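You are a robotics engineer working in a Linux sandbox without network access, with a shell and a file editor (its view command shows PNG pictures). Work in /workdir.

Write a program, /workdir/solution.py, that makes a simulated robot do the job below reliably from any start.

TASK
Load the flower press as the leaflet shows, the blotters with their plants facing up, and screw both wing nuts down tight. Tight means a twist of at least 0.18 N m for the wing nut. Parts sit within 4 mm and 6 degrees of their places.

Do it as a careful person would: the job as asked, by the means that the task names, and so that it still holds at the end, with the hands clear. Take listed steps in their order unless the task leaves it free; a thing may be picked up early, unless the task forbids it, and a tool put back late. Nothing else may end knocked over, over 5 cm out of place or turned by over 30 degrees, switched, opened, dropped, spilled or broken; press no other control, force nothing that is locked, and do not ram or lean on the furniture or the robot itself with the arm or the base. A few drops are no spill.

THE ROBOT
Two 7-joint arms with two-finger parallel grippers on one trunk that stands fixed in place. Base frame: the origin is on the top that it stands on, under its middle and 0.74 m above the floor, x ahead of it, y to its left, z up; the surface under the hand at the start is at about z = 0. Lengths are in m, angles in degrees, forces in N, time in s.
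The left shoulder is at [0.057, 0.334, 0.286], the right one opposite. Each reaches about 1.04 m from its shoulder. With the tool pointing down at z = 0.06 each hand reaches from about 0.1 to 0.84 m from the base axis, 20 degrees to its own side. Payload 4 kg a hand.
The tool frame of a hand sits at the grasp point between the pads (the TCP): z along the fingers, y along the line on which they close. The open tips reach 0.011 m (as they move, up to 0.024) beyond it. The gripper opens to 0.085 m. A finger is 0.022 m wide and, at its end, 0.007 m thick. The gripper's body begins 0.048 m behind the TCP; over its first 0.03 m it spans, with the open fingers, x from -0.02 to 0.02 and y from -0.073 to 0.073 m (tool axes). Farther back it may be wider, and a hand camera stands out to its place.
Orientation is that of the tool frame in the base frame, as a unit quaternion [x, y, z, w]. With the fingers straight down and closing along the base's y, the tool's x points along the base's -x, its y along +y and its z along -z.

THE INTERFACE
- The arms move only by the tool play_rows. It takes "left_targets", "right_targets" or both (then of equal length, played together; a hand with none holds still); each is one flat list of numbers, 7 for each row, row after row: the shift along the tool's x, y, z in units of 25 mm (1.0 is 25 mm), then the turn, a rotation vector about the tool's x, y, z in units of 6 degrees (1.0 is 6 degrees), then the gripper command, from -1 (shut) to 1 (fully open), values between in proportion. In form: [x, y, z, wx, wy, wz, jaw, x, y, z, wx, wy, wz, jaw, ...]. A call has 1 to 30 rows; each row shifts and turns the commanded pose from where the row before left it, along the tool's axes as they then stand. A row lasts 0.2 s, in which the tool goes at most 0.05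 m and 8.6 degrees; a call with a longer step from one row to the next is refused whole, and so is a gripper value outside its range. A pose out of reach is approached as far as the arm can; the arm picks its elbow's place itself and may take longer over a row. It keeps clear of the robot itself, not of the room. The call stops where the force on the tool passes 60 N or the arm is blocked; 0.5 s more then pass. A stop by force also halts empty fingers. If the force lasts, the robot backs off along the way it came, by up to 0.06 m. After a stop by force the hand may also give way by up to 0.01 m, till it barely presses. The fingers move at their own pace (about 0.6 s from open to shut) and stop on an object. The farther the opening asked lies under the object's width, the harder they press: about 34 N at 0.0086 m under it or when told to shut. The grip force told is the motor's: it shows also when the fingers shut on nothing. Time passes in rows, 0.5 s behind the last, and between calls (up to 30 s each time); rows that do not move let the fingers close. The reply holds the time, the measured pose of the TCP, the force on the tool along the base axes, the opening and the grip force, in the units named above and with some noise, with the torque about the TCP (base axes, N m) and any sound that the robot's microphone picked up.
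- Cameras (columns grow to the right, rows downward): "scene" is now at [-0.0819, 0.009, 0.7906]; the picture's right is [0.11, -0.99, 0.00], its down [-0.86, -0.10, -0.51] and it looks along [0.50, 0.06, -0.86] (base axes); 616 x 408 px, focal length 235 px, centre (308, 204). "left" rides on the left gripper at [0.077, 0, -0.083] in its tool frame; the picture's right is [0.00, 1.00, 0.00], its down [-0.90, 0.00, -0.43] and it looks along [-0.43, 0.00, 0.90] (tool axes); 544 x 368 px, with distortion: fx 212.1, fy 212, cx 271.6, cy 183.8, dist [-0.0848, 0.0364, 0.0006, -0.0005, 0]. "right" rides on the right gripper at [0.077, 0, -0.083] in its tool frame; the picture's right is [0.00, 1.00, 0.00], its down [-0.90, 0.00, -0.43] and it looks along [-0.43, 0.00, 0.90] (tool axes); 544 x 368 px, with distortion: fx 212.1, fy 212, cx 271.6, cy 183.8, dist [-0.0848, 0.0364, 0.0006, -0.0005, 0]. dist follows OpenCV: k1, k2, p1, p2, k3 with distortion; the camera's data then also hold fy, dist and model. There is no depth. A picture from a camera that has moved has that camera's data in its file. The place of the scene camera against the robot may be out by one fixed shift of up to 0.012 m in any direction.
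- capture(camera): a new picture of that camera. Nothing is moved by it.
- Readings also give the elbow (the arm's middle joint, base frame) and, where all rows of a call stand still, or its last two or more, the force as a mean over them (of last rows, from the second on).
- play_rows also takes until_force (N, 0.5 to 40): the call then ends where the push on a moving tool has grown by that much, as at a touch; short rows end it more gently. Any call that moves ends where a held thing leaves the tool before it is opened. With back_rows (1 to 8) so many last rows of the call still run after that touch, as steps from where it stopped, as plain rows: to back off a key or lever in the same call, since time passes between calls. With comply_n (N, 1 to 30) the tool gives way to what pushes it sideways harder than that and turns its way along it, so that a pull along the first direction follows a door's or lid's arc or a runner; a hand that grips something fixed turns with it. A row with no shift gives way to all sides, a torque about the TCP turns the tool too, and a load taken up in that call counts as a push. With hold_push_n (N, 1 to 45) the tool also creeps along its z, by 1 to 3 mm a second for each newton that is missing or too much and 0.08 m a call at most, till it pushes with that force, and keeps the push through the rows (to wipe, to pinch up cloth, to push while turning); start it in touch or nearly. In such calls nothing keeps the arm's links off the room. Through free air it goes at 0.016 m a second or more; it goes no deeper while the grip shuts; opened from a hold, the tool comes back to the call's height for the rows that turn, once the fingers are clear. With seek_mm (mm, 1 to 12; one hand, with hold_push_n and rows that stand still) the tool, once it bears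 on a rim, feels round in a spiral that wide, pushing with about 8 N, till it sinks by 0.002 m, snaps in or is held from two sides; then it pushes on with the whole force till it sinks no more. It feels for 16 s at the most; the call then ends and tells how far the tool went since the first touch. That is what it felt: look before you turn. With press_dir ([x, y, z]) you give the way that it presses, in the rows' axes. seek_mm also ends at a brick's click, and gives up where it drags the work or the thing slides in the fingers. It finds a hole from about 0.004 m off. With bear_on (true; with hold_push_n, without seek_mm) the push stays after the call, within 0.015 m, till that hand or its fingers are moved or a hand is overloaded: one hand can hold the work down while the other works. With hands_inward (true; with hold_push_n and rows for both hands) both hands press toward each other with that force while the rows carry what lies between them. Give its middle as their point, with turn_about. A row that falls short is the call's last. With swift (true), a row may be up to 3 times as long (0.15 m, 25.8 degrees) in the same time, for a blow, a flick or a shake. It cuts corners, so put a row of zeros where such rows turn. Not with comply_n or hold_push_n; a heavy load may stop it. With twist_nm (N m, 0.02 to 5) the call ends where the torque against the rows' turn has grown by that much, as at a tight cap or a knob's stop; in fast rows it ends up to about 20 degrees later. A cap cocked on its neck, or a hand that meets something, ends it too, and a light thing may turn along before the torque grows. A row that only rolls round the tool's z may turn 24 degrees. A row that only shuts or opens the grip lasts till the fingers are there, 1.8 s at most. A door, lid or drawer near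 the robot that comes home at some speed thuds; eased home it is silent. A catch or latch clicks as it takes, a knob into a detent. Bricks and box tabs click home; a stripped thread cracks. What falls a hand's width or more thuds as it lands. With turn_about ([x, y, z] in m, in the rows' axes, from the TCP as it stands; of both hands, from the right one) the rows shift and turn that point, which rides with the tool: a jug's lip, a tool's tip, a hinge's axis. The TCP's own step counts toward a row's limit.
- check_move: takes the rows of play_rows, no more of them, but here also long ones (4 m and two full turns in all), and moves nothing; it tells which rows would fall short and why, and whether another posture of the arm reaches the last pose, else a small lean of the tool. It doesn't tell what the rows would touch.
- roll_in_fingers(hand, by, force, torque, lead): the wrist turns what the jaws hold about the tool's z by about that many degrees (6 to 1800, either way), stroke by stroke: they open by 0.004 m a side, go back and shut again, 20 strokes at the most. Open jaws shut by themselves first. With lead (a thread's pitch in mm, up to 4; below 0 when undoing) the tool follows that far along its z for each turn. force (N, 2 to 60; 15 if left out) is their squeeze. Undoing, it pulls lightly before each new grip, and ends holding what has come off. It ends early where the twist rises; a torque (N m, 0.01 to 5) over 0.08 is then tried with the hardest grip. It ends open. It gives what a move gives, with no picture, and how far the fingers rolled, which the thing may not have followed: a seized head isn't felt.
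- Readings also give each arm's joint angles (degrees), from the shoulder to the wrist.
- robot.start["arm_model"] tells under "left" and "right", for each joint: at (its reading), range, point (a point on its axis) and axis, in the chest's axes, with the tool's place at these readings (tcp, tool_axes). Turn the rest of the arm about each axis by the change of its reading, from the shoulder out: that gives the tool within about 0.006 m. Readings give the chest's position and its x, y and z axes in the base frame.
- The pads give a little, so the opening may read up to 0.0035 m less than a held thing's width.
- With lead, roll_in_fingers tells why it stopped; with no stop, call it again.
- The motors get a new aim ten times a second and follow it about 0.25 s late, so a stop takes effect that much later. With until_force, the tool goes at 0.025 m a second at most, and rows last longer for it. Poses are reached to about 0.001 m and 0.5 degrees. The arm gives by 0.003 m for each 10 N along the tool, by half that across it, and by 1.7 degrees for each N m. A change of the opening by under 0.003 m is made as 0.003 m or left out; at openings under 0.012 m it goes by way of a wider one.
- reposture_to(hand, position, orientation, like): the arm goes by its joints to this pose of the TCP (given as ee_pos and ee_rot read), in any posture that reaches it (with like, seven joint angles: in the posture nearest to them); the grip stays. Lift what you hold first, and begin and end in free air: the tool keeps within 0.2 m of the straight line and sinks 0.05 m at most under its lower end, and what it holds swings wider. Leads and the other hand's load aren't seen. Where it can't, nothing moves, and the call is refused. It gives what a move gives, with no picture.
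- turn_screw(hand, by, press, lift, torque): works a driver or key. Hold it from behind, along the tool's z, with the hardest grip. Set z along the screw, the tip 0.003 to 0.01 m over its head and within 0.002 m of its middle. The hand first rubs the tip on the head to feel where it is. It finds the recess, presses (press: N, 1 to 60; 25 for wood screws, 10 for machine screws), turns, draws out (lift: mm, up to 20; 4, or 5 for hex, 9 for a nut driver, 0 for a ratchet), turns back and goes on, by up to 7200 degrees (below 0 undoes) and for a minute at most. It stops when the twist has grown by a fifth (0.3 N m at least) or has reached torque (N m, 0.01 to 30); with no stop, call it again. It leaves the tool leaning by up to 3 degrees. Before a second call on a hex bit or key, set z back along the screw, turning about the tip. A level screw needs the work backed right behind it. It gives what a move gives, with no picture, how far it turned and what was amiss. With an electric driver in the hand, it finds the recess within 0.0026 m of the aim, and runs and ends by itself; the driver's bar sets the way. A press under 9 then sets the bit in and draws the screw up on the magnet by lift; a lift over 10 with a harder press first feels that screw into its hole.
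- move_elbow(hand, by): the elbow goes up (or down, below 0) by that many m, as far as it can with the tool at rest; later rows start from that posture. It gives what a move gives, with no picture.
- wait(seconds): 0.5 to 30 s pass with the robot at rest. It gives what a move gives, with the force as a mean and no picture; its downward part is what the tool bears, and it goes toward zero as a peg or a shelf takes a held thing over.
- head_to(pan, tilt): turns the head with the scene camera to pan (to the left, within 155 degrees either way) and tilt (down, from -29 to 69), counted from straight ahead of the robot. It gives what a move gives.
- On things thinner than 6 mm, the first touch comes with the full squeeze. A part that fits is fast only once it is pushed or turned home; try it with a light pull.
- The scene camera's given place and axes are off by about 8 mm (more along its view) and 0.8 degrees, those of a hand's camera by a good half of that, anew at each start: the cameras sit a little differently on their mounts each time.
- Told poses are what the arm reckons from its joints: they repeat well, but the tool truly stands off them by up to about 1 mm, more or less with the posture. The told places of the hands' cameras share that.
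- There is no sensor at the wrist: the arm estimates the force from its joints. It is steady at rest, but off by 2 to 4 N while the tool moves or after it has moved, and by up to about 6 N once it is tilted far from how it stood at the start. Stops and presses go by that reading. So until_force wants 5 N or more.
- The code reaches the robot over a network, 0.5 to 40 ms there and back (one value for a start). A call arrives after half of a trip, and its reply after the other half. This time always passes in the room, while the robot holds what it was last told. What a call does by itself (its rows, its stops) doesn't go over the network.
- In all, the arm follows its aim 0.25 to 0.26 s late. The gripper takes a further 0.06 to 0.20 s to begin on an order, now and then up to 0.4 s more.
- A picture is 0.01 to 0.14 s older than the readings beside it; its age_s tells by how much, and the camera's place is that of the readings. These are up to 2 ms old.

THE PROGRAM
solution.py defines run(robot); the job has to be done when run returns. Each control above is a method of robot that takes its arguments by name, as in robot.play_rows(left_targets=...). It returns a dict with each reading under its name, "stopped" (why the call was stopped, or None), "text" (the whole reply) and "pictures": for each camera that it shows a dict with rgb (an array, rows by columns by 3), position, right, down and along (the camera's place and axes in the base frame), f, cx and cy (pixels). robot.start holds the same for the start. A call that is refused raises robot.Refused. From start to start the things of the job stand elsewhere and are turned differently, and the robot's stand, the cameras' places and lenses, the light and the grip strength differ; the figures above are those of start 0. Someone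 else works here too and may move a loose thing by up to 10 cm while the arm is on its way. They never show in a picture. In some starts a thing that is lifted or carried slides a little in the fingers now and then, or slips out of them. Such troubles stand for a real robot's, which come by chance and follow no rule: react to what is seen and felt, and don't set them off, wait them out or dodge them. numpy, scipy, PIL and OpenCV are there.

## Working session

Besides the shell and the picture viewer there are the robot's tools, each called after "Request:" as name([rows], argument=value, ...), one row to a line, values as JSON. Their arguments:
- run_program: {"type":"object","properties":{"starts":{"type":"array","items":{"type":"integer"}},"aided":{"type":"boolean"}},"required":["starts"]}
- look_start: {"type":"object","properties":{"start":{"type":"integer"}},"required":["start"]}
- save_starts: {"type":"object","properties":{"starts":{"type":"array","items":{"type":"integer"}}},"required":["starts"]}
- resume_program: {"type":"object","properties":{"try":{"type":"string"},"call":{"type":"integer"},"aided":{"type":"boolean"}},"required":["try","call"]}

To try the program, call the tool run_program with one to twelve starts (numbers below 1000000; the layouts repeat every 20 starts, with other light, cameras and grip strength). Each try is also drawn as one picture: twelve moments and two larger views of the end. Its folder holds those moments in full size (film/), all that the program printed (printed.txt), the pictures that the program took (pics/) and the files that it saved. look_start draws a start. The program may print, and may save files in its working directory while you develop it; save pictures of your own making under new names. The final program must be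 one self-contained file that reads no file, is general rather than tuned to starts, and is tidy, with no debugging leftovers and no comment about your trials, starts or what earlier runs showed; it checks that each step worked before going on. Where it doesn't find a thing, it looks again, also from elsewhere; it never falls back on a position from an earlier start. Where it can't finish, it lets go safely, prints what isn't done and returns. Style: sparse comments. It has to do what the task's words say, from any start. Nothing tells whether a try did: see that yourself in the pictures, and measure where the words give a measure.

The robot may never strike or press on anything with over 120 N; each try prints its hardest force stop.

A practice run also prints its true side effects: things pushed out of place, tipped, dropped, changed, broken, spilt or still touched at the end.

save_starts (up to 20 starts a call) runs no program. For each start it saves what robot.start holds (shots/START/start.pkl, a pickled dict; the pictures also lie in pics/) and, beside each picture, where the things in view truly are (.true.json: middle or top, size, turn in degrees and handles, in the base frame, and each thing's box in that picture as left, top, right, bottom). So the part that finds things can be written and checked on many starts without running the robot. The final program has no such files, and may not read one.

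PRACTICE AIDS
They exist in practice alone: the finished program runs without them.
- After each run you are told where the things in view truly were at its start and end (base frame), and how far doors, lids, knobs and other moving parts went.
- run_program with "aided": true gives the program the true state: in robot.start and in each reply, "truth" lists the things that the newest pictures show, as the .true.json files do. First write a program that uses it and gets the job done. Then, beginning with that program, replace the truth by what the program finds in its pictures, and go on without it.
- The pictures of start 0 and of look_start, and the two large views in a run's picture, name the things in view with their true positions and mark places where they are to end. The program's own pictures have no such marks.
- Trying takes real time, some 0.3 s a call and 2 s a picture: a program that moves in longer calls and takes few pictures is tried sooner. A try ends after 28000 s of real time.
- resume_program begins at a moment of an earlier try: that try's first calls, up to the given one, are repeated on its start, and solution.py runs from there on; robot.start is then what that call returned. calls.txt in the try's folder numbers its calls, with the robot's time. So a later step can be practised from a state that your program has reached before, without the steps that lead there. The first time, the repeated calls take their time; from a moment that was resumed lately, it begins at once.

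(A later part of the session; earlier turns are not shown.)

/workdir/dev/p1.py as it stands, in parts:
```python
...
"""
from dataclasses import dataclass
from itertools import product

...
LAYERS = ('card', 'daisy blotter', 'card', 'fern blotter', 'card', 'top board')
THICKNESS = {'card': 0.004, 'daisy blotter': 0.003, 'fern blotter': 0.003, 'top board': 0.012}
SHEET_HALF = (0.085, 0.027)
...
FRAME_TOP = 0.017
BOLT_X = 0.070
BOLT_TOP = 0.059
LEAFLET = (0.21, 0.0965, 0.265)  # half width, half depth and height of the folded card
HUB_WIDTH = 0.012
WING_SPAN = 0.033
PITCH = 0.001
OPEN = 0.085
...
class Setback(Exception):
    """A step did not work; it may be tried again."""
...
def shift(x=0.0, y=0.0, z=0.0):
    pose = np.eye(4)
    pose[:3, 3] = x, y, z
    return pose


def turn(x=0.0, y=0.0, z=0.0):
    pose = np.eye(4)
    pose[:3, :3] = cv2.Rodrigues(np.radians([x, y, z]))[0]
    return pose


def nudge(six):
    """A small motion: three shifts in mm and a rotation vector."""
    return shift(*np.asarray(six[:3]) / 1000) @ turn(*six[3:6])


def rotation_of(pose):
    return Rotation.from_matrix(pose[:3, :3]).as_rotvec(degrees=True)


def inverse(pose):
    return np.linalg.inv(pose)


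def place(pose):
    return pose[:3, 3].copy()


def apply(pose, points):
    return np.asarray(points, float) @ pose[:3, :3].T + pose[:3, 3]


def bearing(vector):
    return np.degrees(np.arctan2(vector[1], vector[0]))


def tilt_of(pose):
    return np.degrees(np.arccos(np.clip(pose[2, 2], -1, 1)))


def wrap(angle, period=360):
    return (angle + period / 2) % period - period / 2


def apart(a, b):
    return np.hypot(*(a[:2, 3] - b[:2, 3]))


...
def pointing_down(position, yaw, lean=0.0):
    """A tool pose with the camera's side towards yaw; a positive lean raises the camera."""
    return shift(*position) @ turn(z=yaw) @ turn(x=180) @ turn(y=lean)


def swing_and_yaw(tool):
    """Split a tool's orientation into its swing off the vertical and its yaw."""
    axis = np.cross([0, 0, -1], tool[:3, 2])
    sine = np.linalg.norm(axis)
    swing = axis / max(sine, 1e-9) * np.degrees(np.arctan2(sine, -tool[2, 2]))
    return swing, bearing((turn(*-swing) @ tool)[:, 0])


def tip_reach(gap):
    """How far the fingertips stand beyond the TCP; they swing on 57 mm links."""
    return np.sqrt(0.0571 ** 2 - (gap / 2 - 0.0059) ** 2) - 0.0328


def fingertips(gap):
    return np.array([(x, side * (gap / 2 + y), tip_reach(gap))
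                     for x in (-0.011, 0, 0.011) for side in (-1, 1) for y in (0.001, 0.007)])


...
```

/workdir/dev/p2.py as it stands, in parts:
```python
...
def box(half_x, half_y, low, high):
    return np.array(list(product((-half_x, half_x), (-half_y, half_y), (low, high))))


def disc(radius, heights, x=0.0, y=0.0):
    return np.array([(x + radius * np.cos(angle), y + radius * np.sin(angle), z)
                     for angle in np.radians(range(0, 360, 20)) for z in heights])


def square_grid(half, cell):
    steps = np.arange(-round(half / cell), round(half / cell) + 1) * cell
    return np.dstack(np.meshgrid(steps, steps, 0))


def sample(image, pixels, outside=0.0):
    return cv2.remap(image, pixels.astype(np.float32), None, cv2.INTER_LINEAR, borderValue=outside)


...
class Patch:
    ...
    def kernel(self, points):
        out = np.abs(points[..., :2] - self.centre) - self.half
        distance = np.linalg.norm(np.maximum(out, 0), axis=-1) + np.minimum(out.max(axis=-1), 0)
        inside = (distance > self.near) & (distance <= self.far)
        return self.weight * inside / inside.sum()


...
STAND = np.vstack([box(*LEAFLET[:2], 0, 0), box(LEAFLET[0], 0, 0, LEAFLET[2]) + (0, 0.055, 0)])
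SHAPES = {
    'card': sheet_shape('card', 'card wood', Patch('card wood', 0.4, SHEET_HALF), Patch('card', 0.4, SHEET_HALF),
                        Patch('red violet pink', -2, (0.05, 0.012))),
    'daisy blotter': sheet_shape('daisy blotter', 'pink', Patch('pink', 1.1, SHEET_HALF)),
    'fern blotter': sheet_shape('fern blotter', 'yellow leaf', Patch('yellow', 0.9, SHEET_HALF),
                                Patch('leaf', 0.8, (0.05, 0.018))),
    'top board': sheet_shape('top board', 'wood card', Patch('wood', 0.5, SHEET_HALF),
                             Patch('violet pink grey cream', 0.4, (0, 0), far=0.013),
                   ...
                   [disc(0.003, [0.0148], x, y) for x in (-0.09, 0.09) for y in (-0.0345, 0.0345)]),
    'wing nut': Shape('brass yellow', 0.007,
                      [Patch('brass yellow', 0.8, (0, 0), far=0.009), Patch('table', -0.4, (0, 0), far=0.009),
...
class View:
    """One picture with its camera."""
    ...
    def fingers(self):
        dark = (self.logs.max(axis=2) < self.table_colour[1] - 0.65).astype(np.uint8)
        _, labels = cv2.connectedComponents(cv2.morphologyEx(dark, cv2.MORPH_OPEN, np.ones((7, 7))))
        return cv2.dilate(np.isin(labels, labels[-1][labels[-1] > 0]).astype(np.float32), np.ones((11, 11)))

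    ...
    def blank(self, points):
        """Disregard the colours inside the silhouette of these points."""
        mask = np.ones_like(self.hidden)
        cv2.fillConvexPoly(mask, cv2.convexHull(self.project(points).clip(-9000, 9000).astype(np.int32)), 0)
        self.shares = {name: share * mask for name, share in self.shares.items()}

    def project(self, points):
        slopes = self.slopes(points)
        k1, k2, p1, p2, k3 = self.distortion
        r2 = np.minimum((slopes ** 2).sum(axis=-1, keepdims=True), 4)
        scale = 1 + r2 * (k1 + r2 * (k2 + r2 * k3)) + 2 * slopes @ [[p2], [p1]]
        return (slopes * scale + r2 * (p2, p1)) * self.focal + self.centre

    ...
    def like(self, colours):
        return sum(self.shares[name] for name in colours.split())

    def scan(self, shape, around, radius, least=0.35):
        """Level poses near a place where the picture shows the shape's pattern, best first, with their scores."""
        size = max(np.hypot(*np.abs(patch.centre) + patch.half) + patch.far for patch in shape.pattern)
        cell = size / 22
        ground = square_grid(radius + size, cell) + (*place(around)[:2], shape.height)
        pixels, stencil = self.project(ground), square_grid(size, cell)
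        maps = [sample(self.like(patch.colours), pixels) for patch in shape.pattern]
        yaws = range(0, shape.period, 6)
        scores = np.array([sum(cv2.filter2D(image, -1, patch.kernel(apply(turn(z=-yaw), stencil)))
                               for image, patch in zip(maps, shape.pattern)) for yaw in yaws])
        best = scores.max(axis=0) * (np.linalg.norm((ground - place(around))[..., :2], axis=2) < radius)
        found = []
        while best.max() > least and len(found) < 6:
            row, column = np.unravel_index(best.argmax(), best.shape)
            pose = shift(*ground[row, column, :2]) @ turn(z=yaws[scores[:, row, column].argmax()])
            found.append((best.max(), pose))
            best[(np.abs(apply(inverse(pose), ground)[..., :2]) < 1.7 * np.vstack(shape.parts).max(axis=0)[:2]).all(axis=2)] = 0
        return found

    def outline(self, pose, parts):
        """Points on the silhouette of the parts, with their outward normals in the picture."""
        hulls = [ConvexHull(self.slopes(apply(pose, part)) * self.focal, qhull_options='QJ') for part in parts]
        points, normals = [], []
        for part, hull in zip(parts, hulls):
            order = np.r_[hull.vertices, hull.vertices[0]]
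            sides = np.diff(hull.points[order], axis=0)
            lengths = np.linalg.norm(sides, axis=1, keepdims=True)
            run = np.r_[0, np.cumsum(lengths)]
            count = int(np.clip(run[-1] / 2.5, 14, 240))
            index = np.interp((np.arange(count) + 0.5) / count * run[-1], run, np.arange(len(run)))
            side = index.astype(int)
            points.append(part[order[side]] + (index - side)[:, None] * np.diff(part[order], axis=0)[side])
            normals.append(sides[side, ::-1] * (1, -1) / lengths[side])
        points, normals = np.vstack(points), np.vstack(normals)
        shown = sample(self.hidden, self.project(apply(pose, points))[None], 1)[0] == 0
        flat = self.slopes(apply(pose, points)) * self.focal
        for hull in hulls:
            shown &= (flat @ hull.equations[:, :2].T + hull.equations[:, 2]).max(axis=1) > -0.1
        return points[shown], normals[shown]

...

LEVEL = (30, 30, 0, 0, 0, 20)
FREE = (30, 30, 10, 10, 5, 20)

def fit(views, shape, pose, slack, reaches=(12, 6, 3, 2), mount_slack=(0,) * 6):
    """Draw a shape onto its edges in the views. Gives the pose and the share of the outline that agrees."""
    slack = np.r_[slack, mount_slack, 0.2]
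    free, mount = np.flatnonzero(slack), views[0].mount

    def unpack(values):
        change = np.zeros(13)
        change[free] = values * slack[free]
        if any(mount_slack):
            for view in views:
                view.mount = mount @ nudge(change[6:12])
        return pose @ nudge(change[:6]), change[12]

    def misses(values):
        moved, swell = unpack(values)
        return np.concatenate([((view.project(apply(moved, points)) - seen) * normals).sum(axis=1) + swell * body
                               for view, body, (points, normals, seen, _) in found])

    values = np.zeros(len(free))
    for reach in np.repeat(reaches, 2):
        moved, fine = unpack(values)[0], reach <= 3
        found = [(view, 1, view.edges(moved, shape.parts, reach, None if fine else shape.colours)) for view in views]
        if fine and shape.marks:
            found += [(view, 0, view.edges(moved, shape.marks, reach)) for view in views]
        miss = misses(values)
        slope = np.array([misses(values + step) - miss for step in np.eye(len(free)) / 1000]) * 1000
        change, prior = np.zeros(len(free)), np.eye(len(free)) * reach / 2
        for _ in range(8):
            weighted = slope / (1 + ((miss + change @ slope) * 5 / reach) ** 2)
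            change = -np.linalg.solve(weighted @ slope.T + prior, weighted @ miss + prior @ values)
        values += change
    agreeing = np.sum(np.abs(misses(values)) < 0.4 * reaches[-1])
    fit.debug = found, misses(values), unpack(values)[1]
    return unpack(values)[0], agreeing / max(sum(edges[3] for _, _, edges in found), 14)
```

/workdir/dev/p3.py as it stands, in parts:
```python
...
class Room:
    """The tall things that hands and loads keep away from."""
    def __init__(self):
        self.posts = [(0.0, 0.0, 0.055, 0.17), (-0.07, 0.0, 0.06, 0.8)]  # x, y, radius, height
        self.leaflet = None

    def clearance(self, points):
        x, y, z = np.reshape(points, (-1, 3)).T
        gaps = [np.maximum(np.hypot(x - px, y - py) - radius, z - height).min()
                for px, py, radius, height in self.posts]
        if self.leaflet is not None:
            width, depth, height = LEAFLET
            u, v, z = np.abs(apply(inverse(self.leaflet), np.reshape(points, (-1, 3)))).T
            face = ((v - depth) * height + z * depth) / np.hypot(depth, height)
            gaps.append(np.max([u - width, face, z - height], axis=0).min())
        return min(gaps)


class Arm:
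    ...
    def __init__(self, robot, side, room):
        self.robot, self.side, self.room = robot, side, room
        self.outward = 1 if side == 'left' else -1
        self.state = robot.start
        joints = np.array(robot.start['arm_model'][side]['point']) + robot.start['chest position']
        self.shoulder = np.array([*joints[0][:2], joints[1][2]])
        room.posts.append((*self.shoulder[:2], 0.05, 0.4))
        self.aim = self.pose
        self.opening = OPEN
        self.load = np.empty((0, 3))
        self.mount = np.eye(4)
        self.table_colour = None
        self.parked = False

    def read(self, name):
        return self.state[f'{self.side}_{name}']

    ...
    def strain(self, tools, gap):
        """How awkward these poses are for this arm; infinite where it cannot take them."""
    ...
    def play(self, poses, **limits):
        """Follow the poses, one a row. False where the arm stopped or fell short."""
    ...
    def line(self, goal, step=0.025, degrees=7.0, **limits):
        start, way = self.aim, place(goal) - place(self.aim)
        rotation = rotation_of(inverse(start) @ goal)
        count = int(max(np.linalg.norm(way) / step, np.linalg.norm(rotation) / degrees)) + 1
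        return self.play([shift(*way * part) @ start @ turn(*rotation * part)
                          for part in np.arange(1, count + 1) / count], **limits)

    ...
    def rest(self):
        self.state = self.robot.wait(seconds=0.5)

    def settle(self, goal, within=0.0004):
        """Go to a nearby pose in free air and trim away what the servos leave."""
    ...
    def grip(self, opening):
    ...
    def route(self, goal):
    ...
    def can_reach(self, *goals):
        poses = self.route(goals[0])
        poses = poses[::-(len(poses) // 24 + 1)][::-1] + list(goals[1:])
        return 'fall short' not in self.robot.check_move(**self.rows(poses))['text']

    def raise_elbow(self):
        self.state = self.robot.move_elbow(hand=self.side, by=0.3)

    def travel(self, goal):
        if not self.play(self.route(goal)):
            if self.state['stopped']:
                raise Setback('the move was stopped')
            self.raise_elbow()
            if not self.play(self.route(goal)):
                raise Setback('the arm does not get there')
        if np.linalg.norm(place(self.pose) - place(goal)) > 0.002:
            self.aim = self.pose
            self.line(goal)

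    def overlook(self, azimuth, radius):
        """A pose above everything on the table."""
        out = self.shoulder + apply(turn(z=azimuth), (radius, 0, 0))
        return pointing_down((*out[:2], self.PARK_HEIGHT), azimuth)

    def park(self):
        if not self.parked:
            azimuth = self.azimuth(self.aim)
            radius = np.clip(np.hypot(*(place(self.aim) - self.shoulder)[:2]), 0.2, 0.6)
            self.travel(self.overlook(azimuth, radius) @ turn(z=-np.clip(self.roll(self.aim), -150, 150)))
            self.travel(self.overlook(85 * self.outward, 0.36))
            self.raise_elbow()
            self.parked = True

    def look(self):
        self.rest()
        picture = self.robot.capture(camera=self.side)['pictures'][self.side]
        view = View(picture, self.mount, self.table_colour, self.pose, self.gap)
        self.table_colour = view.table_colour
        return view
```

```bash
cd /workdir/dev && python3 - <<'EOF'
s=open('p2.py').read()
a=s.index("    def scan(self"); b=s.index("    def outline(")
s=s[:a]+'''    def scan(self, shape, around, radius, least=0.54):
        """Level poses near a place where the picture shows the shape's pattern, best first."""
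        size = max(np.hypot(*np.abs(patch.centre) + patch.half) + patch.far for patch in shape.pattern)
        ground = square_grid(radius + size, size / 22) + (*place(around)[:2], shape.height)
        pixels, stencil = self.project(ground), square_grid(size, size / 22)
        maps = [sample(self.like(patch.colours), pixels) for patch in shape.pattern]
        yaws = range(0, shape.period, 6)
        scores = np.array([sum(cv2.filter2D(image, -1, patch.kernel(apply(turn(z=-yaw), stencil)))
                               for image, patch in zip(maps, shape.pattern)) for yaw in yaws])
        best = scores.max(axis=0) * (np.linalg.norm((ground - place(around))[..., :2], axis=2) < radius)
        found, extent = [], 1.7 * np.vstack(shape.parts).max(axis=0)[:2]
        while best.max() > least and len(found) < 5:
            row, column = np.unravel_index(best.argmax(), best.shape)
            found.append(shift(*ground[row, column, :2]) @ turn(z=yaws[scores[:, row, column].argmax()]))
            best[(np.abs(apply(inverse(found[-1]), ground)[..., :2]) < extent).all(axis=2)] = 0
        return found

    def match(self, shape, pose):
        """How well the upper face of a sheet in this pose shows the shape's pattern."""
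        stencil = square_grid(SHEET_HALF[0], 0.002)
        pixels = self.project(apply(pose, stencil))
        return sum((sample(self.like(patch.colours), pixels) * patch.kernel(stencil)).sum()
                   for patch in shape.pattern if patch.near < 0)

    def clutter(self, points):
        """The share of these points that are seen against something other than bare table."""
        things = self.like('card wood pink yellow red brass cream')
        return sample(things, self.project(points)[None]).mean()

'''+s[b:]
s=s.replace("slack = np.r_[slack, mount_slack, 0.2]","slack = np.r_[slack, mount_slack]").replace("change = np.zeros(13)","change = np.zeros(12)")
s=s.replace("view.mount = mount @ nudge(change[6:12])\n        return pose @ nudge(change[:6]), change[12]","view.mount = mount @ nudge(change[6:])\n        return pose @ nudge(change[:6])")
s=s.replace("""        moved, swell = unpack(values)
        return np.concatenate([((view.project(apply(moved, points)) - seen) * normals).sum(axis=1) + swell * body
                               for view, body, (points, normals, seen, _) in found])""","""        moved = unpack(values)
        return np.concatenate([((view.project(apply(moved, points)) - seen) * normals).sum(axis=1) - inset
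                               for view, inset, (points, normals, seen, _) in found])""")
s=s.replace("unpack(values)[0]","unpack(values)").replace("(view, 1, view.edges","(view, EDGE_INSET, view.edges").replace("    fit.debug = found, misses(values), unpack(values)[1]\n","")
s=s.replace("LEVEL = (30","EDGE_INSET = 0.3  # px by which a body's edge shows inside its true outline\nLEVEL = (30")
s+='''def locate(view, kind, near):
    """The pose of the thing of this kind that lies nearest to a place, and how well its outline agrees."""
    shape, eye = SHAPES[kind], place(view.told)
    for spot in sorted(view.scan(shape, near, 0.15), key=lambda spot: apart(spot, near)):
        def lifted(height):
            towards = (eye - place(spot)) * (height - shape.height) / (eye[2] - shape.height)
            return shift(*towards[:2], height) @ spot

        if kind in THICKNESS:
            guesses = [lifted(floor + THICKNESS[kind]) for floor in (0, 0.014, 0.028, 0.045)]
            fits = [fit([view], shape, guess, FREE) for guess in guesses]
            fits += [fit([view], shape, fit([view], shape, guess, LEVEL, (6, 3))[0], FREE, (3, 2)) for guess in guesses]
        else:
            fits = [fit([view], shape, spot @ turn(z=yaw), LEVEL, (6, 4, 2)) for yaw in range(0, 180, 36)]
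        pose, agreement = max(fits, key=lambda result: result[1])
        if agreement > 0.5 and (kind not in THICKNESS or view.match(shape, pose) > 0.55):
            return pose, agreement
    return None, 0


'''
open('p2.py','w').write(s)

s=open('p3.py').read()
a=s.index("            width, depth, height = LEAFLET"); b=s.index("        return min(gaps)")
s=s[:a]+'''            local = apply(inverse(self.leaflet), np.reshape(points, (-1, 3)))
            gaps.append((local @ self.faces[:, :3].T + self.faces[:, 3]).max(axis=1).min())
'''+s[b:]
s=s.replace("        self.leaflet = None\n","        self.faces = ConvexHull(STAND).equations\n        self.leaflet = None\n")
s=s.replace("        self.table_colour = None\n","        self.press = None  # as this arm reckons it\n        self.table_colour = None\n")
s=s.replace('''    def travel(self, goal):
''','''    def travel(self, goal):
        if self.parked:
            self.play(self.route(self.high_over(goal)))
''')
a=s.index("    def park(self):"); b=s.index("    def look(self)")
s=s[:a]+'''    def high_over(self, tool):
        radius = np.clip(np.hypot(*(place(tool) - self.shoulder)[:2]), 0.2, 0.6)
        return self.overlook(bearing(place(tool) - self.shoulder), radius) @ turn(z=-np.clip(self.roll(tool), -150, 150))

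    def park(self):
        if self.parked:
            return
        home = self.overlook(85 * self.outward, 0.36)
        self.travel(self.high_over(self.aim))
        self.travel(home)
        if self.read('joint angles')[0] > 0:
            self.unwind(shift(z=0.1) @ home)
        self.raise_elbow()
        self.parked = True

    def unwind(self, pose):
        """Bring a shoulder that works backwards round to the plain posture."""
        self.line(pose)
        with suppress(self.robot.Refused):
            self.state = self.robot.reposture_to(
                hand=self.side, position=place(pose).tolist(), like=[-85, 10, 0, 85, 0, 85, 0],
                orientation=Rotation.from_matrix(pose[:3, :3]).as_quat().tolist())
            self.aim = self.pose

    def lower(self, goal):
        return self.line(goal, 0.005, until_force=12)

'''+s[b:]
open('p3.py','w').write(s+'\n')
s=open('p1.py').read()
s=s.replace("from dataclasses","from contextlib import suppress\nfrom dataclasses").replace("import product","import chain, product")
open('p1.py','w').write(s)
EOF
cat > p4.py <<'EOF'
# ---------------------------------------------------------------- holds

@dataclass
class Hold:
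    tool: np.ndarray  # in the thing's frame
    width: float
    wide: float  # the opening with which the fingers go round the thing
    tight: float  # the opening asked for to grip it
    cost: float


LEANS = (0, 10, -10, 20, -20, 30, -30, 40, -40)


def by_tips(point, yaw, lean, width):
    """A tool pose with the lowest corner of the fingertips at the height of this point."""
    rise = 0.011 * abs(np.sin(np.radians(lean)))
    return shift(z=rise) @ pointing_down(point, yaw, lean) @ shift(z=-tip_reach(width))


def sheet_holds(kind, pose):
    width, depth = 2 * SHEET_HALF[1], min(THICKNESS[kind] + 0.0045, 0.011)
    squeeze = 0.0045 if kind == 'top board' else 0.003
    for along, yaw, lean in product((0, 0.012, -0.012, 0.024, -0.024, 0.04, -0.04), (0, 180), LEANS):
        tool = by_tips((along, 0, -depth), yaw, lean, width)
        lowest = min(apply(pose @ tool, fingertips(gap))[:, 2].min() for gap in (width, width + 0.008))
        yield Hold(shift(z=max(0.0005 - lowest, 0)) @ tool, width, width + 0.008, width - squeeze,
                   abs(lean) / 15 + (along / 0.03) ** 2)


def nut_holds():
    for yaw, lean in product((0, 180), LEANS):
        back = apply(turn(z=yaw), (0.008 * lean / 40, 0, 0.003))
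        yield Hold(by_tips(back, yaw, lean, HUB_WIDTH), HUB_WIDTH, 0.024, 0.0, abs(lean) / 15)


def corners(kind):
    if kind in THICKNESS:
        return np.vstack([box(x, SHEET_HALF[1], -THICKNESS[kind], 0) for x in (0.04, SHEET_HALF[0])])
    return box(WING_SPAN / 2, 0.009, 0, 0.018)


def drift(before, after):
    """How far a sheet's holes have moved between two poses."""
    holes = [(-BOLT_X, 0, 0), (BOLT_X, 0, 0)]
    return np.linalg.norm((apply(after, holes) - apply(before, holes)) * (1, 1, 0.35), axis=1).max()


def feel_round(step):
    """Offsets to try one after the other: none, then on two rings."""
    rings = [(0, 0)] + [(1, angle) for angle in (0, 180, 60, 240, 120, 300)]
    rings += [(1.8, angle) for angle in (0, 180, 45, 225, 90, 270, 135, 315)]
    return [shift(*apply(turn(z=angle), (ring * step, 0, 0))) for ring, angle in rings]


# ---------------------------------------------------------------- the job

@dataclass
class Carry:
    """A thing in a hand: where it sits in the tool's frame, where it was taken and where it is to go."""
    arm: Arm
    kind: str
    hold: Hold
    seat: np.ndarray
    source: np.ndarray
    target: np.ndarray


class Job:
    def __init__(self, robot):
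        self.robot, self.room = robot, Room()
        self.arms = [Arm(robot, side, self.room) for side in ('left', 'right')]
        self.views = []
        self.press = None
        self.level = FRAME_TOP
        self.carry = None
        self.wings = {}

    def use(self, arm):
        for other in self.arms:
            if other is not arm:
                other.park()

    def overviews(self):
        """New pictures of the table, first from the head and then from the hands."""
        self.use(None)
        for pan in (0, 30):
            self.robot.head_to(pan=pan, tilt=60)
            self.views.append(View(self.robot.capture(camera='scene')['pictures']['scene']))
            yield self.views[-1]
        middle = shift(0.4) if self.press is None else self.press
        for arm in sorted(self.arms, key=lambda arm: apart(shift(*arm.shoulder), middle)):
            for swing, radius in ((0, 0.4), (35, 0.45), (-35, 0.45), (0, 0.58), (-65, 0.35)):
                pose = arm.overlook(min(bearing(place(middle) - arm.shoulder) + swing, 100), radius)
                if arm.strain([pose], OPEN) < 1:
                    self.use(arm)
                    arm.travel(pose)
                    self.views.append(arm.look())
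                    yield self.views[-1]

    def find_press(self):
        for view in self.overviews():
            for press in view.scan(SHAPES['press'], shift(0.3), 0.8, 0.65)[:1]:
                self.press = press
                for leaflet in view.scan(SHAPES['leaflet'], press, 0.4, 0.8)[:1]:
                    self.room.leaflet = fit([view], SHAPES['leaflet'], leaflet, LEVEL, (12, 8, 4))[0]
                for arm in self.arms:
                    self.calibrate(arm)
                if self.workers():
                    return
        raise Setback('the press is not to be seen')

    def calibrate(self, arm):
        """Find the press and the true mount of the hand's camera together, from four sides."""
        poses = []
        for roll, aside, height in ((-120, 0.05, 0.13), (-40, -0.05, 0.16), (40, 0.05, 0.16), (120, -0.05, 0.13)):
            above = pointing_down((*place(self.press)[:2], height), bearing(place(self.press) - arm.shoulder) + roll)
            poses += [pose for pose in (above @ shift(y=y) for y in (aside, -aside, 0))
                      if arm.strain([pose], OPEN) < 2.5][:1]
        if len(poses) < 3:
            return
        self.use(arm)
        views = []
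        for pose in poses:
            if arm.can_reach(pose):
                arm.travel(pose)
                views.append(arm.look())
        if len(views) < 3:
            return
        guess, = views[0].scan(SHAPES['press'], self.press, 0.06)[:1] or [self.press]
        press, agreement = fit(views, SHAPES['press'], guess, LEVEL, (20, 10, 5, 3, 2), (8, 8, 8, 0.7, 0.7, 0.7))
        if agreement > 0.8:
            arm.mount, arm.press = views[0].mount, press
            if self.room.leaflet is not None:
                leaflet = shift(*place(press) - place(self.press)) @ self.room.leaflet
                self.room.leaflet = fit(views, SHAPES['leaflet'], leaflet, (3, 5, 0, 0, 0, 1), (8, 4))[0]
            self.press = press

    def workers(self):
        return [arm for arm in self.arms if arm.press is not None]

    def choose(self, kind, pose, targets, view, spoiled):
        """The easiest way for one arm to take a thing from this pose to one of its targets in the press."""
        options = []
        for hold in sheet_holds(kind, pose) if kind in THICKNESS else nut_holds():
            grasp = pose @ hold.tool
            cost = hold.cost + 3 * sum(apart(grasp, other) < 0.008 for other in spoiled)
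            if view is not None:
                cost += 6 * view.clutter(apply(grasp, fingertips(hold.wide)))
            for arm in self.workers():
                taking = cost + 0.5 * arm.parked + arm.strain([grasp, shift(z=0.09) @ grasp], hold.wide)
                for target in targets if taking < np.inf else ():
                    giving = arm.press @ target @ hold.tool
                    total = taking + arm.strain([giving, shift(z=0.07) @ giving], hold.wide)
                    options.append((total, Carry(arm, kind, hold, inverse(hold.tool), grasp, arm.press @ target)))
        for total, carry in sorted(options, key=lambda option: option[0])[:60]:
            ends = carry.source, carry.target @ carry.hold.tool
            if total < np.inf:
                self.use(carry.arm)
                if all(carry.arm.can_reach(shift(z=0.07) @ end, end) for end in ends):
                    return carry
        raise Setback(f'the {kind} is out of reach')

    def approach(self, kind, pose, targets, spoiled):
        """Bring a hand over the thing, following it if it was moved. None if it is not there."""
        view, trusted = None, False
        for _ in range(6):
            carry = self.choose(kind, pose, targets, view, spoiled)
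            arm, above = carry.arm, shift(z=0.09 if kind in THICKNESS else 0.06) @ carry.source
            step = inverse(arm.aim) @ above
            if trusted and np.linalg.norm(place(step)) < 0.03 and np.linalg.norm(rotation_of(step)) < 12:
                return carry
            arm.opening = OPEN
            arm.travel(above)
            view = arm.look()
            found, agreement = locate(view, kind, pose)
            if found is None:
                arm.travel(arm.high_over(above))
                found, agreement = locate(arm.look(), kind, pose)
            if found is None:
                break
            pose, trusted = found, agreement > 0.72
        return None

    def find(self, kind, targets, spoiled):
        lying = shift(z=0.014 + THICKNESS[kind] if kind in THICKNESS else 0)
        for view in chain(self.views[::-1], self.overviews()):
            if self.room.leaflet is not None:
                view.blank(apply(self.room.leaflet, STAND))
            for side in self.wings:
                view.blank(apply(self.press, disc(0.025, [0.04, 0.07], side * BOLT_X)))
            for spot in view.scan(SHAPES[kind], self.press, 0.55):
                for seen in self.views:
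                    seen.blank(apply(spot @ lying, corners(kind) + np.sign(corners(kind)) * (0.015, 0.015, 0)))
                with suppress(Setback):
                    carry = self.approach(kind, spot @ lying, targets, spoiled)
                    if carry is not None:
                        return carry
        raise Setback(f'no {kind} is to be seen within reach')

    def fetch(self, kind, targets, spoiled):
        carry = self.find(kind, targets, spoiled)
        arm, hold = carry.arm, carry.hold
        arm.opening = hold.wide
        arm.settle(shift(z=0.05) @ carry.source)
        spoiled.append(carry.source)
        if not arm.lower(carry.source):
            if arm.pose[2, 3] - carry.source[2, 3] > 0.5 * THICKNESS.get(kind, 0.005):
                raise Setback(f'something is in the way of the fingers at the {kind}')
            arm.rise(0.002)
        arm.grip(hold.tight)
        if abs(arm.gap - hold.width) > 0.002:
            raise Setback(f'the fingers missed the {kind}')
        spoiled.pop()
        carry.seat = inverse(arm.pose) @ carry.source @ carry.seat
        carry.seat[1, 3] = 0
        self.carry, arm.load = carry, apply(carry.seat, corners(kind))
        arm.rise(0.03, 0.006)
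        return carry

    def let_go(self):
        arm = self.carry.arm
        arm.grip(self.carry.hold.wide + 0.004)
        self.carry, arm.load = None, np.empty((0, 3))
        arm.rise(0.06, 0.012)

    def back_off(self):
        """Put back whatever is held and free the hands."""
        if self.carry is not None:
            arm = self.carry.arm
            arm.rest()
            if arm.gap > self.carry.hold.tight + 0.0015:
                with suppress(Setback):
                    arm.travel(shift(z=0.05) @ self.carry.source)
                    arm.lower(shift(z=0.001) @ self.carry.source)
            self.let_go()
        for arm in self.arms:
            if arm.pose[2, 3] < arm.TRAVEL_HEIGHT:
                arm.grip(min(max(arm.opening, arm.gap + 0.008), OPEN))
                arm.rise(0.06)
            arm.opening = OPEN

    def reseat(self, reaches):
        """Look how the sheet now sits in the fingers; tells how far it has slid."""
        carry = self.carry
        view, shape = carry.arm.look(), SHAPES[carry.kind]
        if carry.arm.gap < carry.hold.tight + 0.0015:
            raise Setback(f'the {carry.kind} slipped out of the fingers')
        pose, agreement = fit([view], shape, view.tool @ carry.seat, GRIPPED, reaches)
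        if agreement < 0.7:
            return np.inf
        before, carry.seat = carry.seat, inverse(view.tool) @ pose
        return drift(view.tool @ before, pose)

    def thread_sheet(self):
        """Bring the held sheet down over both bolts until the fingertips are just clear of the stack."""
        carry, arm = self.carry, self.carry.arm

        def at(underside):
            lift = underside + THICKNESS[carry.kind] - carry.target[2, 3]
            return shift(z=lift) @ carry.target @ offsets[0] @ inverse(carry.seat)

        offsets = feel_round(0.0015)
        for _ in range(9):
            arm.travel(at(0.1))
            if self.reseat((3, 2)) > 0.001 and self.reseat((24, 12, 6, 3, 2)) == np.inf:
                raise Setback(f'the {carry.kind} sits badly in the fingers')
            arm.line(at(0.09))
            arm.settle(at(BOLT_TOP + 0.004))
            if self.reseat((3, 2)) > 0.0007:
                continue
            if arm.lower(at(BOLT_TOP - 0.009)) and self.reseat((3, 2)) < 0.0015:
                tips = apply(arm.aim, fingertips(carry.hold.width))[:, 2].min()
                arm.lower(shift(z=self.level + 0.001 - min(tips, BOLT_TOP - 0.009)) @ arm.aim)
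                return
            arm.rise(0.02, 0.005)
            offsets.pop(0)
        raise Setback(f'the {carry.kind} does not go onto the bolts')

    def view_press(self):
        options = [(arm, pointing_down((*place(arm.press)[:2], 0.13), bearing(arm.press[:, 0]) + flip))
                   for arm in self.workers() for flip in (0, 180)]
        arm, pose = min(options, key=lambda option: option[0].strain(option[1:], OPEN) + 5 * option[0].parked
                        + np.linalg.norm(rotation_of(inverse(option[0].aim) @ option[1])) / 60)
        self.use(arm)
        arm.opening = OPEN
        arm.travel(pose)
        return arm, arm.look()

    def on_top(self, kind):
        """Whether a sheet of this kind lies in its place on the stack."""
        arm, view = self.view_press()
        due = arm.press @ shift(z=self.level + THICKNESS[kind])
        pose, agreement = fit([view], SHAPES[kind], due, (2, 2, 2, 1, 1, 1), (3, 2))
        return view.match(SHAPES[kind], due) > 0.6 and agreement > 0.5 and drift(due, pose) < 0.0035

    def lay(self, kind, spoiled, again):
        if not (again and self.on_top(kind)):
            self.fetch(kind, [shift(z=self.level + THICKNESS[kind]) @ turn(z=flip) for flip in (0, 180)], spoiled)
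            self.thread_sheet()
            self.let_go()
            if not self.on_top(kind):
                raise Setback(f'the {kind} does not lie in its place')
        self.level += THICKNESS[kind]

    def start_nut(self, side, spoiled, again):
        """Set a nut onto a bolt; where it catches, it sinks until the threads meet."""
        targets = [shift(side * BOLT_X, 0, THREAD_START) @ turn(z=yaw) for yaw in range(0, 360, 30)]
        carry = self.fetch('wing nut', targets, spoiled)
        arm = carry.arm
        arm.travel(shift(z=0.025) @ carry.target @ inverse(carry.seat))
        for offset in feel_round(0.0014):
            home = carry.target @ offset @ inverse(carry.seat)
            arm.settle(shift(z=BOLT_TOP - THREAD_START + 0.004) @ home, 0.0003)
            arm.look()
            if arm.gap < HUB_WIDTH - 0.003:
                raise Setback('the wing nut slipped out of the fingers')
            arm.lower(shift(z=-0.0005) @ home)
            if (arm.pose @ carry.seat)[2, 3] < (BOLT_TOP + THREAD_START) / 2:
                self.wings[side] = bearing(carry.target[:, 0])
                self.let_go()
                return
            arm.rise(0.006, 0.006)
        raise Setback('the wing nut does not go onto the bolt')

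    def tighten(self, side, spoiled, again):
        """Turn a nut in half turns until its wings twist back and pry at the softly closed fingers."""
        def at(arm, roll):
            spot = apply(arm.press, (side * BOLT_X, 0, foot + 0.0035 + tip_reach(HUB_WIDTH)))
            return pointing_down(spot, bearing(spot - arm.shoulder) + roll)

        def swing(first, last, **limits):
            rolls = np.linspace(first, last, int(abs(last - first) / 15) + 2)[1:]
            return arm.play([at(arm, roll) for roll in rolls], **limits)

        foot = THREAD_START
        arm = min(self.workers(), key=lambda arm: arm.strain([at(arm, roll) for roll in (-90, 0, 90)], 0.044) + 0.5 * arm.parked)
        roll = wrap(self.wings[side] - bearing(at(arm, 0)[:, 0]), 180)
        self.use(arm)
        arm.opening = 0.044
        arm.travel(shift(z=0.03) @ at(arm, roll))
        arm.raise_elbow()
        arm.settle(shift(z=0.025) @ at(arm, roll), 0.0003)
        arm.lower(at(arm, roll))
        for _ in range(40):
            arm.grip(HUB_WIDTH - 0.003)
            whole = swing(roll, -90, twist_nm=0.9)
            arm.rest()
            roll = -90 if whole else arm.roll(arm.pose)
            self.wings[side] = bearing(arm.pose[:, 0]) + 20
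            if arm.gap > HUB_WIDTH + 0.001 and arm.read('moment')[2] > 0.6:
                arm.grip(0.044)
                arm.rise(0.05)
                return
            if roll < -80:
                arm.grip(0.044)
                foot = max(foot - PITCH / 2, self.level)
                swing(roll, roll + 180)
                roll += 180
                arm.settle(at(arm, roll))
        raise Setback('the wing nut does not get tight')

    def attempt(self, step, *what):
        spoiled = []
        for count in range(6):
            try:
                return step(*what, spoiled, count > 0) if what else step()
            except (Setback, self.robot.Refused) as setback:
                print(f'Setback: {setback}')
                self.back_off()
        raise Setback('giving up')


def run(robot):
    job = Job(robot)
    steps = [('find the press', job.find_press)]
    steps += [(f'lay the {kind} (layer {number})', job.lay, kind) for number, kind in enumerate(LAYERS, 1)]
    for name, side in (('first', -1), ('second', 1)):
        steps += [(f'set the {name} wing nut on its bolt', job.start_nut, side),
                  (f'tighten the {name} wing nut', job.tighten, side)]
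    try:
        while steps:
            job.attempt(*steps[0][1:])
            steps.pop(0)
    except Setback:
        print('Not done: ' + '; '.join(name for name, *_ in steps))
    else:
        print('The press is loaded and both wing nuts are tight.')
    with suppress(Setback):
        job.use(None)
EOF
sed -i 's/^BOLT_TOP = 0.059/BOLT_TOP = 0.059\nTHREAD_START = 0.053  # of the foot of a nut that has just been set on/' p1.py
sed -i 's/^FREE = (30, 30, 10, 10, 5, 20)/FREE = (30, 30, 10, 10, 5, 20)\nGRIPPED = (10, 1, 3, 0.5, 5, 1)/' p2.py
cat > dbg.py <<'EOF'


# ================= development logging (not part of the final program)
import pickle as _pk, time as _time, traceback as _tb
np.set_printoptions(precision=2, suppress=True, linewidth=200)
_log = open('log.txt', 'w'); _S = dict(n=0, t=0, truth=[], pics=[])
def _six(p): return np.r_[place(p) * 1000, rotation_of(p)]
def _L(*a): print('%6.1f' % _S['t'], *a, file=_log, flush=True)
def _pp(p): return None if p is None else '(%.1f %.1f %.1f yaw %.1f tilt %.1f)' % (*place(p) * 1000, bearing(p[:, 0]), tilt_of(p))
def _tp(p): return '(%.1f %.1f %.1f yaw %.1f lean %.1f)' % (*place(p) * 1000, swing_and_yaw(p)[1], 180 - tilt_of(p))
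def _wrap(owner, name, before=None, after=None):
    g = owner is None; f = globals()[name] if g else getattr(owner, name)
    def w(*a, **k):
        if before: before(*a, **k)
        try: r = f(*a, **k)
        except Setback as e: _L('  SETBACK in', name, e); raise
        if after: after(r, *a, **k)
        return r
    globals().__setitem__(name, w) if g else setattr(owner, name, w)
class _Robot:
    def __init__(s, r): s.r = r; s.start = r.start; s.Refused = r.Refused
    def __getattr__(s, n):
        def f(**k):
            r = getattr(s.r, n)(**k); _S['n'] += 1; _S['t'] = r.get('t', _S['t'])
            if r.get('truth'): _S['truth'] = r['truth']
            if r.get('stopped') or 'out of reach' in r.get('text', '') or 'fall short' in r.get('text', '') or 'sound' in r.get('text', '') or n == 'reposture_to':
                _L('   call', _S['n'], n, r.get('stopped'), '|', ' '.join(l for l in r['text'].split('\n') if not l.startswith(('left_', 'right_', 'chest', 'head', 't:')))[:330])
            if n == 'capture': _S['last'] = r['pictures'][k['camera']]
            return r
        return f
def _saw(r, v, picture, mount=np.eye(4), table_colour=None, tool=None):
    v.number = len(_S['pics']); _S['pics'].append(dict(picture=picture, mount=mount, tool=tool, truth=_S['truth'], call=_S['n']))
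def _near(p):
    T = [t for t in _S['truth'] if 'rest' not in t['name'] and 'bottom' not in t['name']]
    if p is None or not T: return ''
    t = min(T, key=lambda t: np.linalg.norm(t['centre'] - place(p))); return 'TRUE %s %s yaw %s tilt %s z %s' % (t['name'], t['centre'] , t['yaw'], t['tilt'], t['foot_top_z'])
_wrap(View, '__init__', after=_saw)
_wrap(Arm, 'look', after=lambda v, a: _L('  look', v.number, a.side, _tp(a.pose), 'gap', a.gap, 'j', a.read('joint angles'), 'call', _S['n']))
_wrap(Arm, 'lower', after=lambda r, a, g, *k: _L('  lower', r, _tp(a.pose), 'miss', _six(inverse(g) @ a.pose), 'F', a.read('wrist_force')))
_wrap(Arm, 'grip', after=lambda r, a, o: _S.get('quiet') or _L('  grip %.4f' % o, a.gap, a.read('gripper_force')))
_wrap(Arm, 'play', after=lambda r, a, p, **k: 'twist_nm' in k and _L('  stroke', r, 'roll %.0f z %.1f' % (a.roll(a.pose), a.pose[2, 3] * 1000), 'gap', a.gap, 'grip', a.read('gripper_force'), 'M', a.read('moment'), 'F', a.read('wrist_force'), 'j', a.read('joint angles')))
_wrap(None, 'locate', after=lambda r, v, k, *a: _L('  locate', k, _pp(r[0]), 'q %.2f' % r[1], 'match %.2f' % v.match(SHAPES[k], r[0]) if r[0] is not None and k in THICKNESS else '', _near(r[0])))
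_wrap(None, 'fit', after=lambda r, v, s, p, *a, **k: _S.__setitem__('fit', (r, v, s, p)))
_wrap(Job, 'calibrate', after=lambda r, j, a: _L('calibrated', a.side, _pp(a.press), _six(a.mount), 'leaflet', _pp(j.room.leaflet)))
_wrap(Job, 'choose', after=lambda c, j, k, p, *a: _L('  choose', c.arm.side, 'for', _pp(p), 'grasp', _tp(c.source), 'roll %.0f' % c.arm.roll(c.source), 'give roll %.0f' % c.arm.roll(c.target @ c.hold.tool), 'cost %.1f' % c.hold.cost))
_wrap(Job, 'reseat', after=lambda r, j, *a: _L('  reseat %.2f' % (r * 1000), 'q %.2f' % _S['fit'][0][1], _six(inverse(_S['fit'][3]) @ _S['fit'][0][0]), _pp(_S['fit'][0][0]), _near(_S['fit'][0][0])))
_wrap(Job, 'on_top', after=lambda r, j, k: _L('  on_top', k, r, 'q %.2f' % _S['fit'][0][1], 'match %.2f' % _S['fit'][1][0].match(SHAPES[k], _S['fit'][3]), _six(inverse(_S['fit'][3]) @ _S['fit'][0][0])))
_wrap(Job, 'attempt', before=lambda j, s, *w: _L('STEP', s.__name__, *w, 'call', _S['n']))
_wrap(Job, 'back_off', before=lambda j: _L('BACK OFF'))
for _n in ('fetch', 'find', 'lay', 'start_nut', 'tighten', 'approach'): _wrap(Job, _n)
_run = run
def run(robot):
    try: _run(_Robot(robot))
    except Exception: _L(_tb.format_exc()); print(_tb.format_exc()[-900:])
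    _pk.dump(_S['pics'], open('views.pkl', 'wb')); print('t', _S['t'], 'calls', _S['n'], 'pics', len(_S['pics']))
EOF
cat > build.sh <<'EOF'
#!/bin/bash
cd /workdir/dev; cat p1.py p2.py p3.py p4.py > ../solution.py
[ "$1" = final ] || cat dbg.py >> ../solution.py
cd /tmp && python3 -c "exec(open('/workdir/solution.py').read())" && wc -l /workdir/solution.py
EOF
chmod +x build.sh; ./build.sh
```

```text
1104 /workdir/solution.py
```

Request:
run_program(starts=[0], aided=true)

```text
start 0: the program ran to its end; ended at 29 s after 15 calls; force stops 0; side effects: none; picture: runs/012_start0/film.png
truly, at the start (base frame, m): corrugated card middle [0.56, 0.428, 0.016], turned -137.0 degrees; daisy blotter middle [0.255, 0.029, 0.016], turned -154.0 degrees; corrugated card middle [0.294, -0.052, 0.016], turned -154.0 degrees; fern blotter middle [0.622, 0.362, 0.016], turned -137.0 degrees; corrugated card middle [0.216, 0.11, 0.016], turned -154.0 degrees; press top board middle [0.683, 0.297, 0.02], turned -137.0 degrees; wing nut middle [0.427, 0.434, 0.009], turned 65.0 degrees; wing nut middle [0.413, 0.363, 0.009], turned 84.0 degrees; sheet rest middle [0.255, 0.029, 0.007], turned -154.0 degrees; flower press leaflet middle [0.655, 0.041, 0.133], turned -137.0 degrees; press bottom board middle [0.453, 0.198, 0.032], turned -135.0 degrees; six-sided mold tube middle [0.117, -0.088, 0.038], turned -143.0 degrees; round mold tube middle [0.163, -0.191, 0.038], turned -135.0 degrees; square mold tube middle [0.064, -0.156, 0.038], turned -123.0 degrees; ark mast middle [0.725, 0.795, 0.068], turned -135.0 degrees; sheet rest middle [0.622, 0.362, 0.007], turned -137.0 degrees
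truly, at the end (base frame, m): corrugated card middle [0.56, 0.428, 0.016], turned -137.0 degrees; daisy blotter middle [0.255, 0.029, 0.016], turned -154.0 degrees; corrugated card middle [0.294, -0.052, 0.016], turned -154.0 degrees; fern blotter middle [0.622, 0.362, 0.016], turned -137.0 degrees; corrugated card middle [0.216, 0.11, 0.016], turned -154.0 degrees; press top board middle [0.683, 0.297, 0.02], turned -137.0 degrees; wing nut middle [0.413, 0.363, 0.009], turned 84.0 degrees; press bottom board middle [0.453, 0.198, 0.032], turned -135.0 degrees; sheet rest middle [0.622, 0.362, 0.007], turned -137.0 degrees; sheet rest middle [0.255, 0.029, 0.007], turned -154.0 degrees; flower press leaflet middle [0.655, 0.041, 0.133], turned -137.0 degrees; candle mold leaflet middle [0.133, -0.494, 0.133], turned -135.0 degrees; wick pin middle [-0.138, -0.491, 0.052], turned -135.0 degrees
lution.py", line 1064, in w
    try: r = f(*a, **k)
             ~^^^^^^^^^
  File "solution.py", line 1026, in attempt
    return step(*what, spoiled, count > 0) if what else step()
                                                        ~~~~^^
  File "solution.py", line 767, in find_press
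    self.calibrate(arm)
    ~~~~~~~~~~~~~~^^^^^
  File "solution.py", line 1064, in w
    try: r = f(*a, **k)
             ~^^^^^^^^^
  File "solution.py", line 786, in calibrate
    views.append(arm.look())
                 ~~~~~~~~^^
  File "solution.py", line 1064, in w
    try: r = f(*a, **k)
             ~^^^^^^^^^
  File "solution.py", line 654, in look
    view = View(picture, self.mount, self.table_colour, self.pose, self.gap)
  File "solution.py", line 1064, in w
    try: r = f(*a, **k)
             ~^^^^^^^^^
TypeError: View.__init__() takes from 2 to 5 positional arguments but 6 were given

t 28.6 calls 15 pics 1
```

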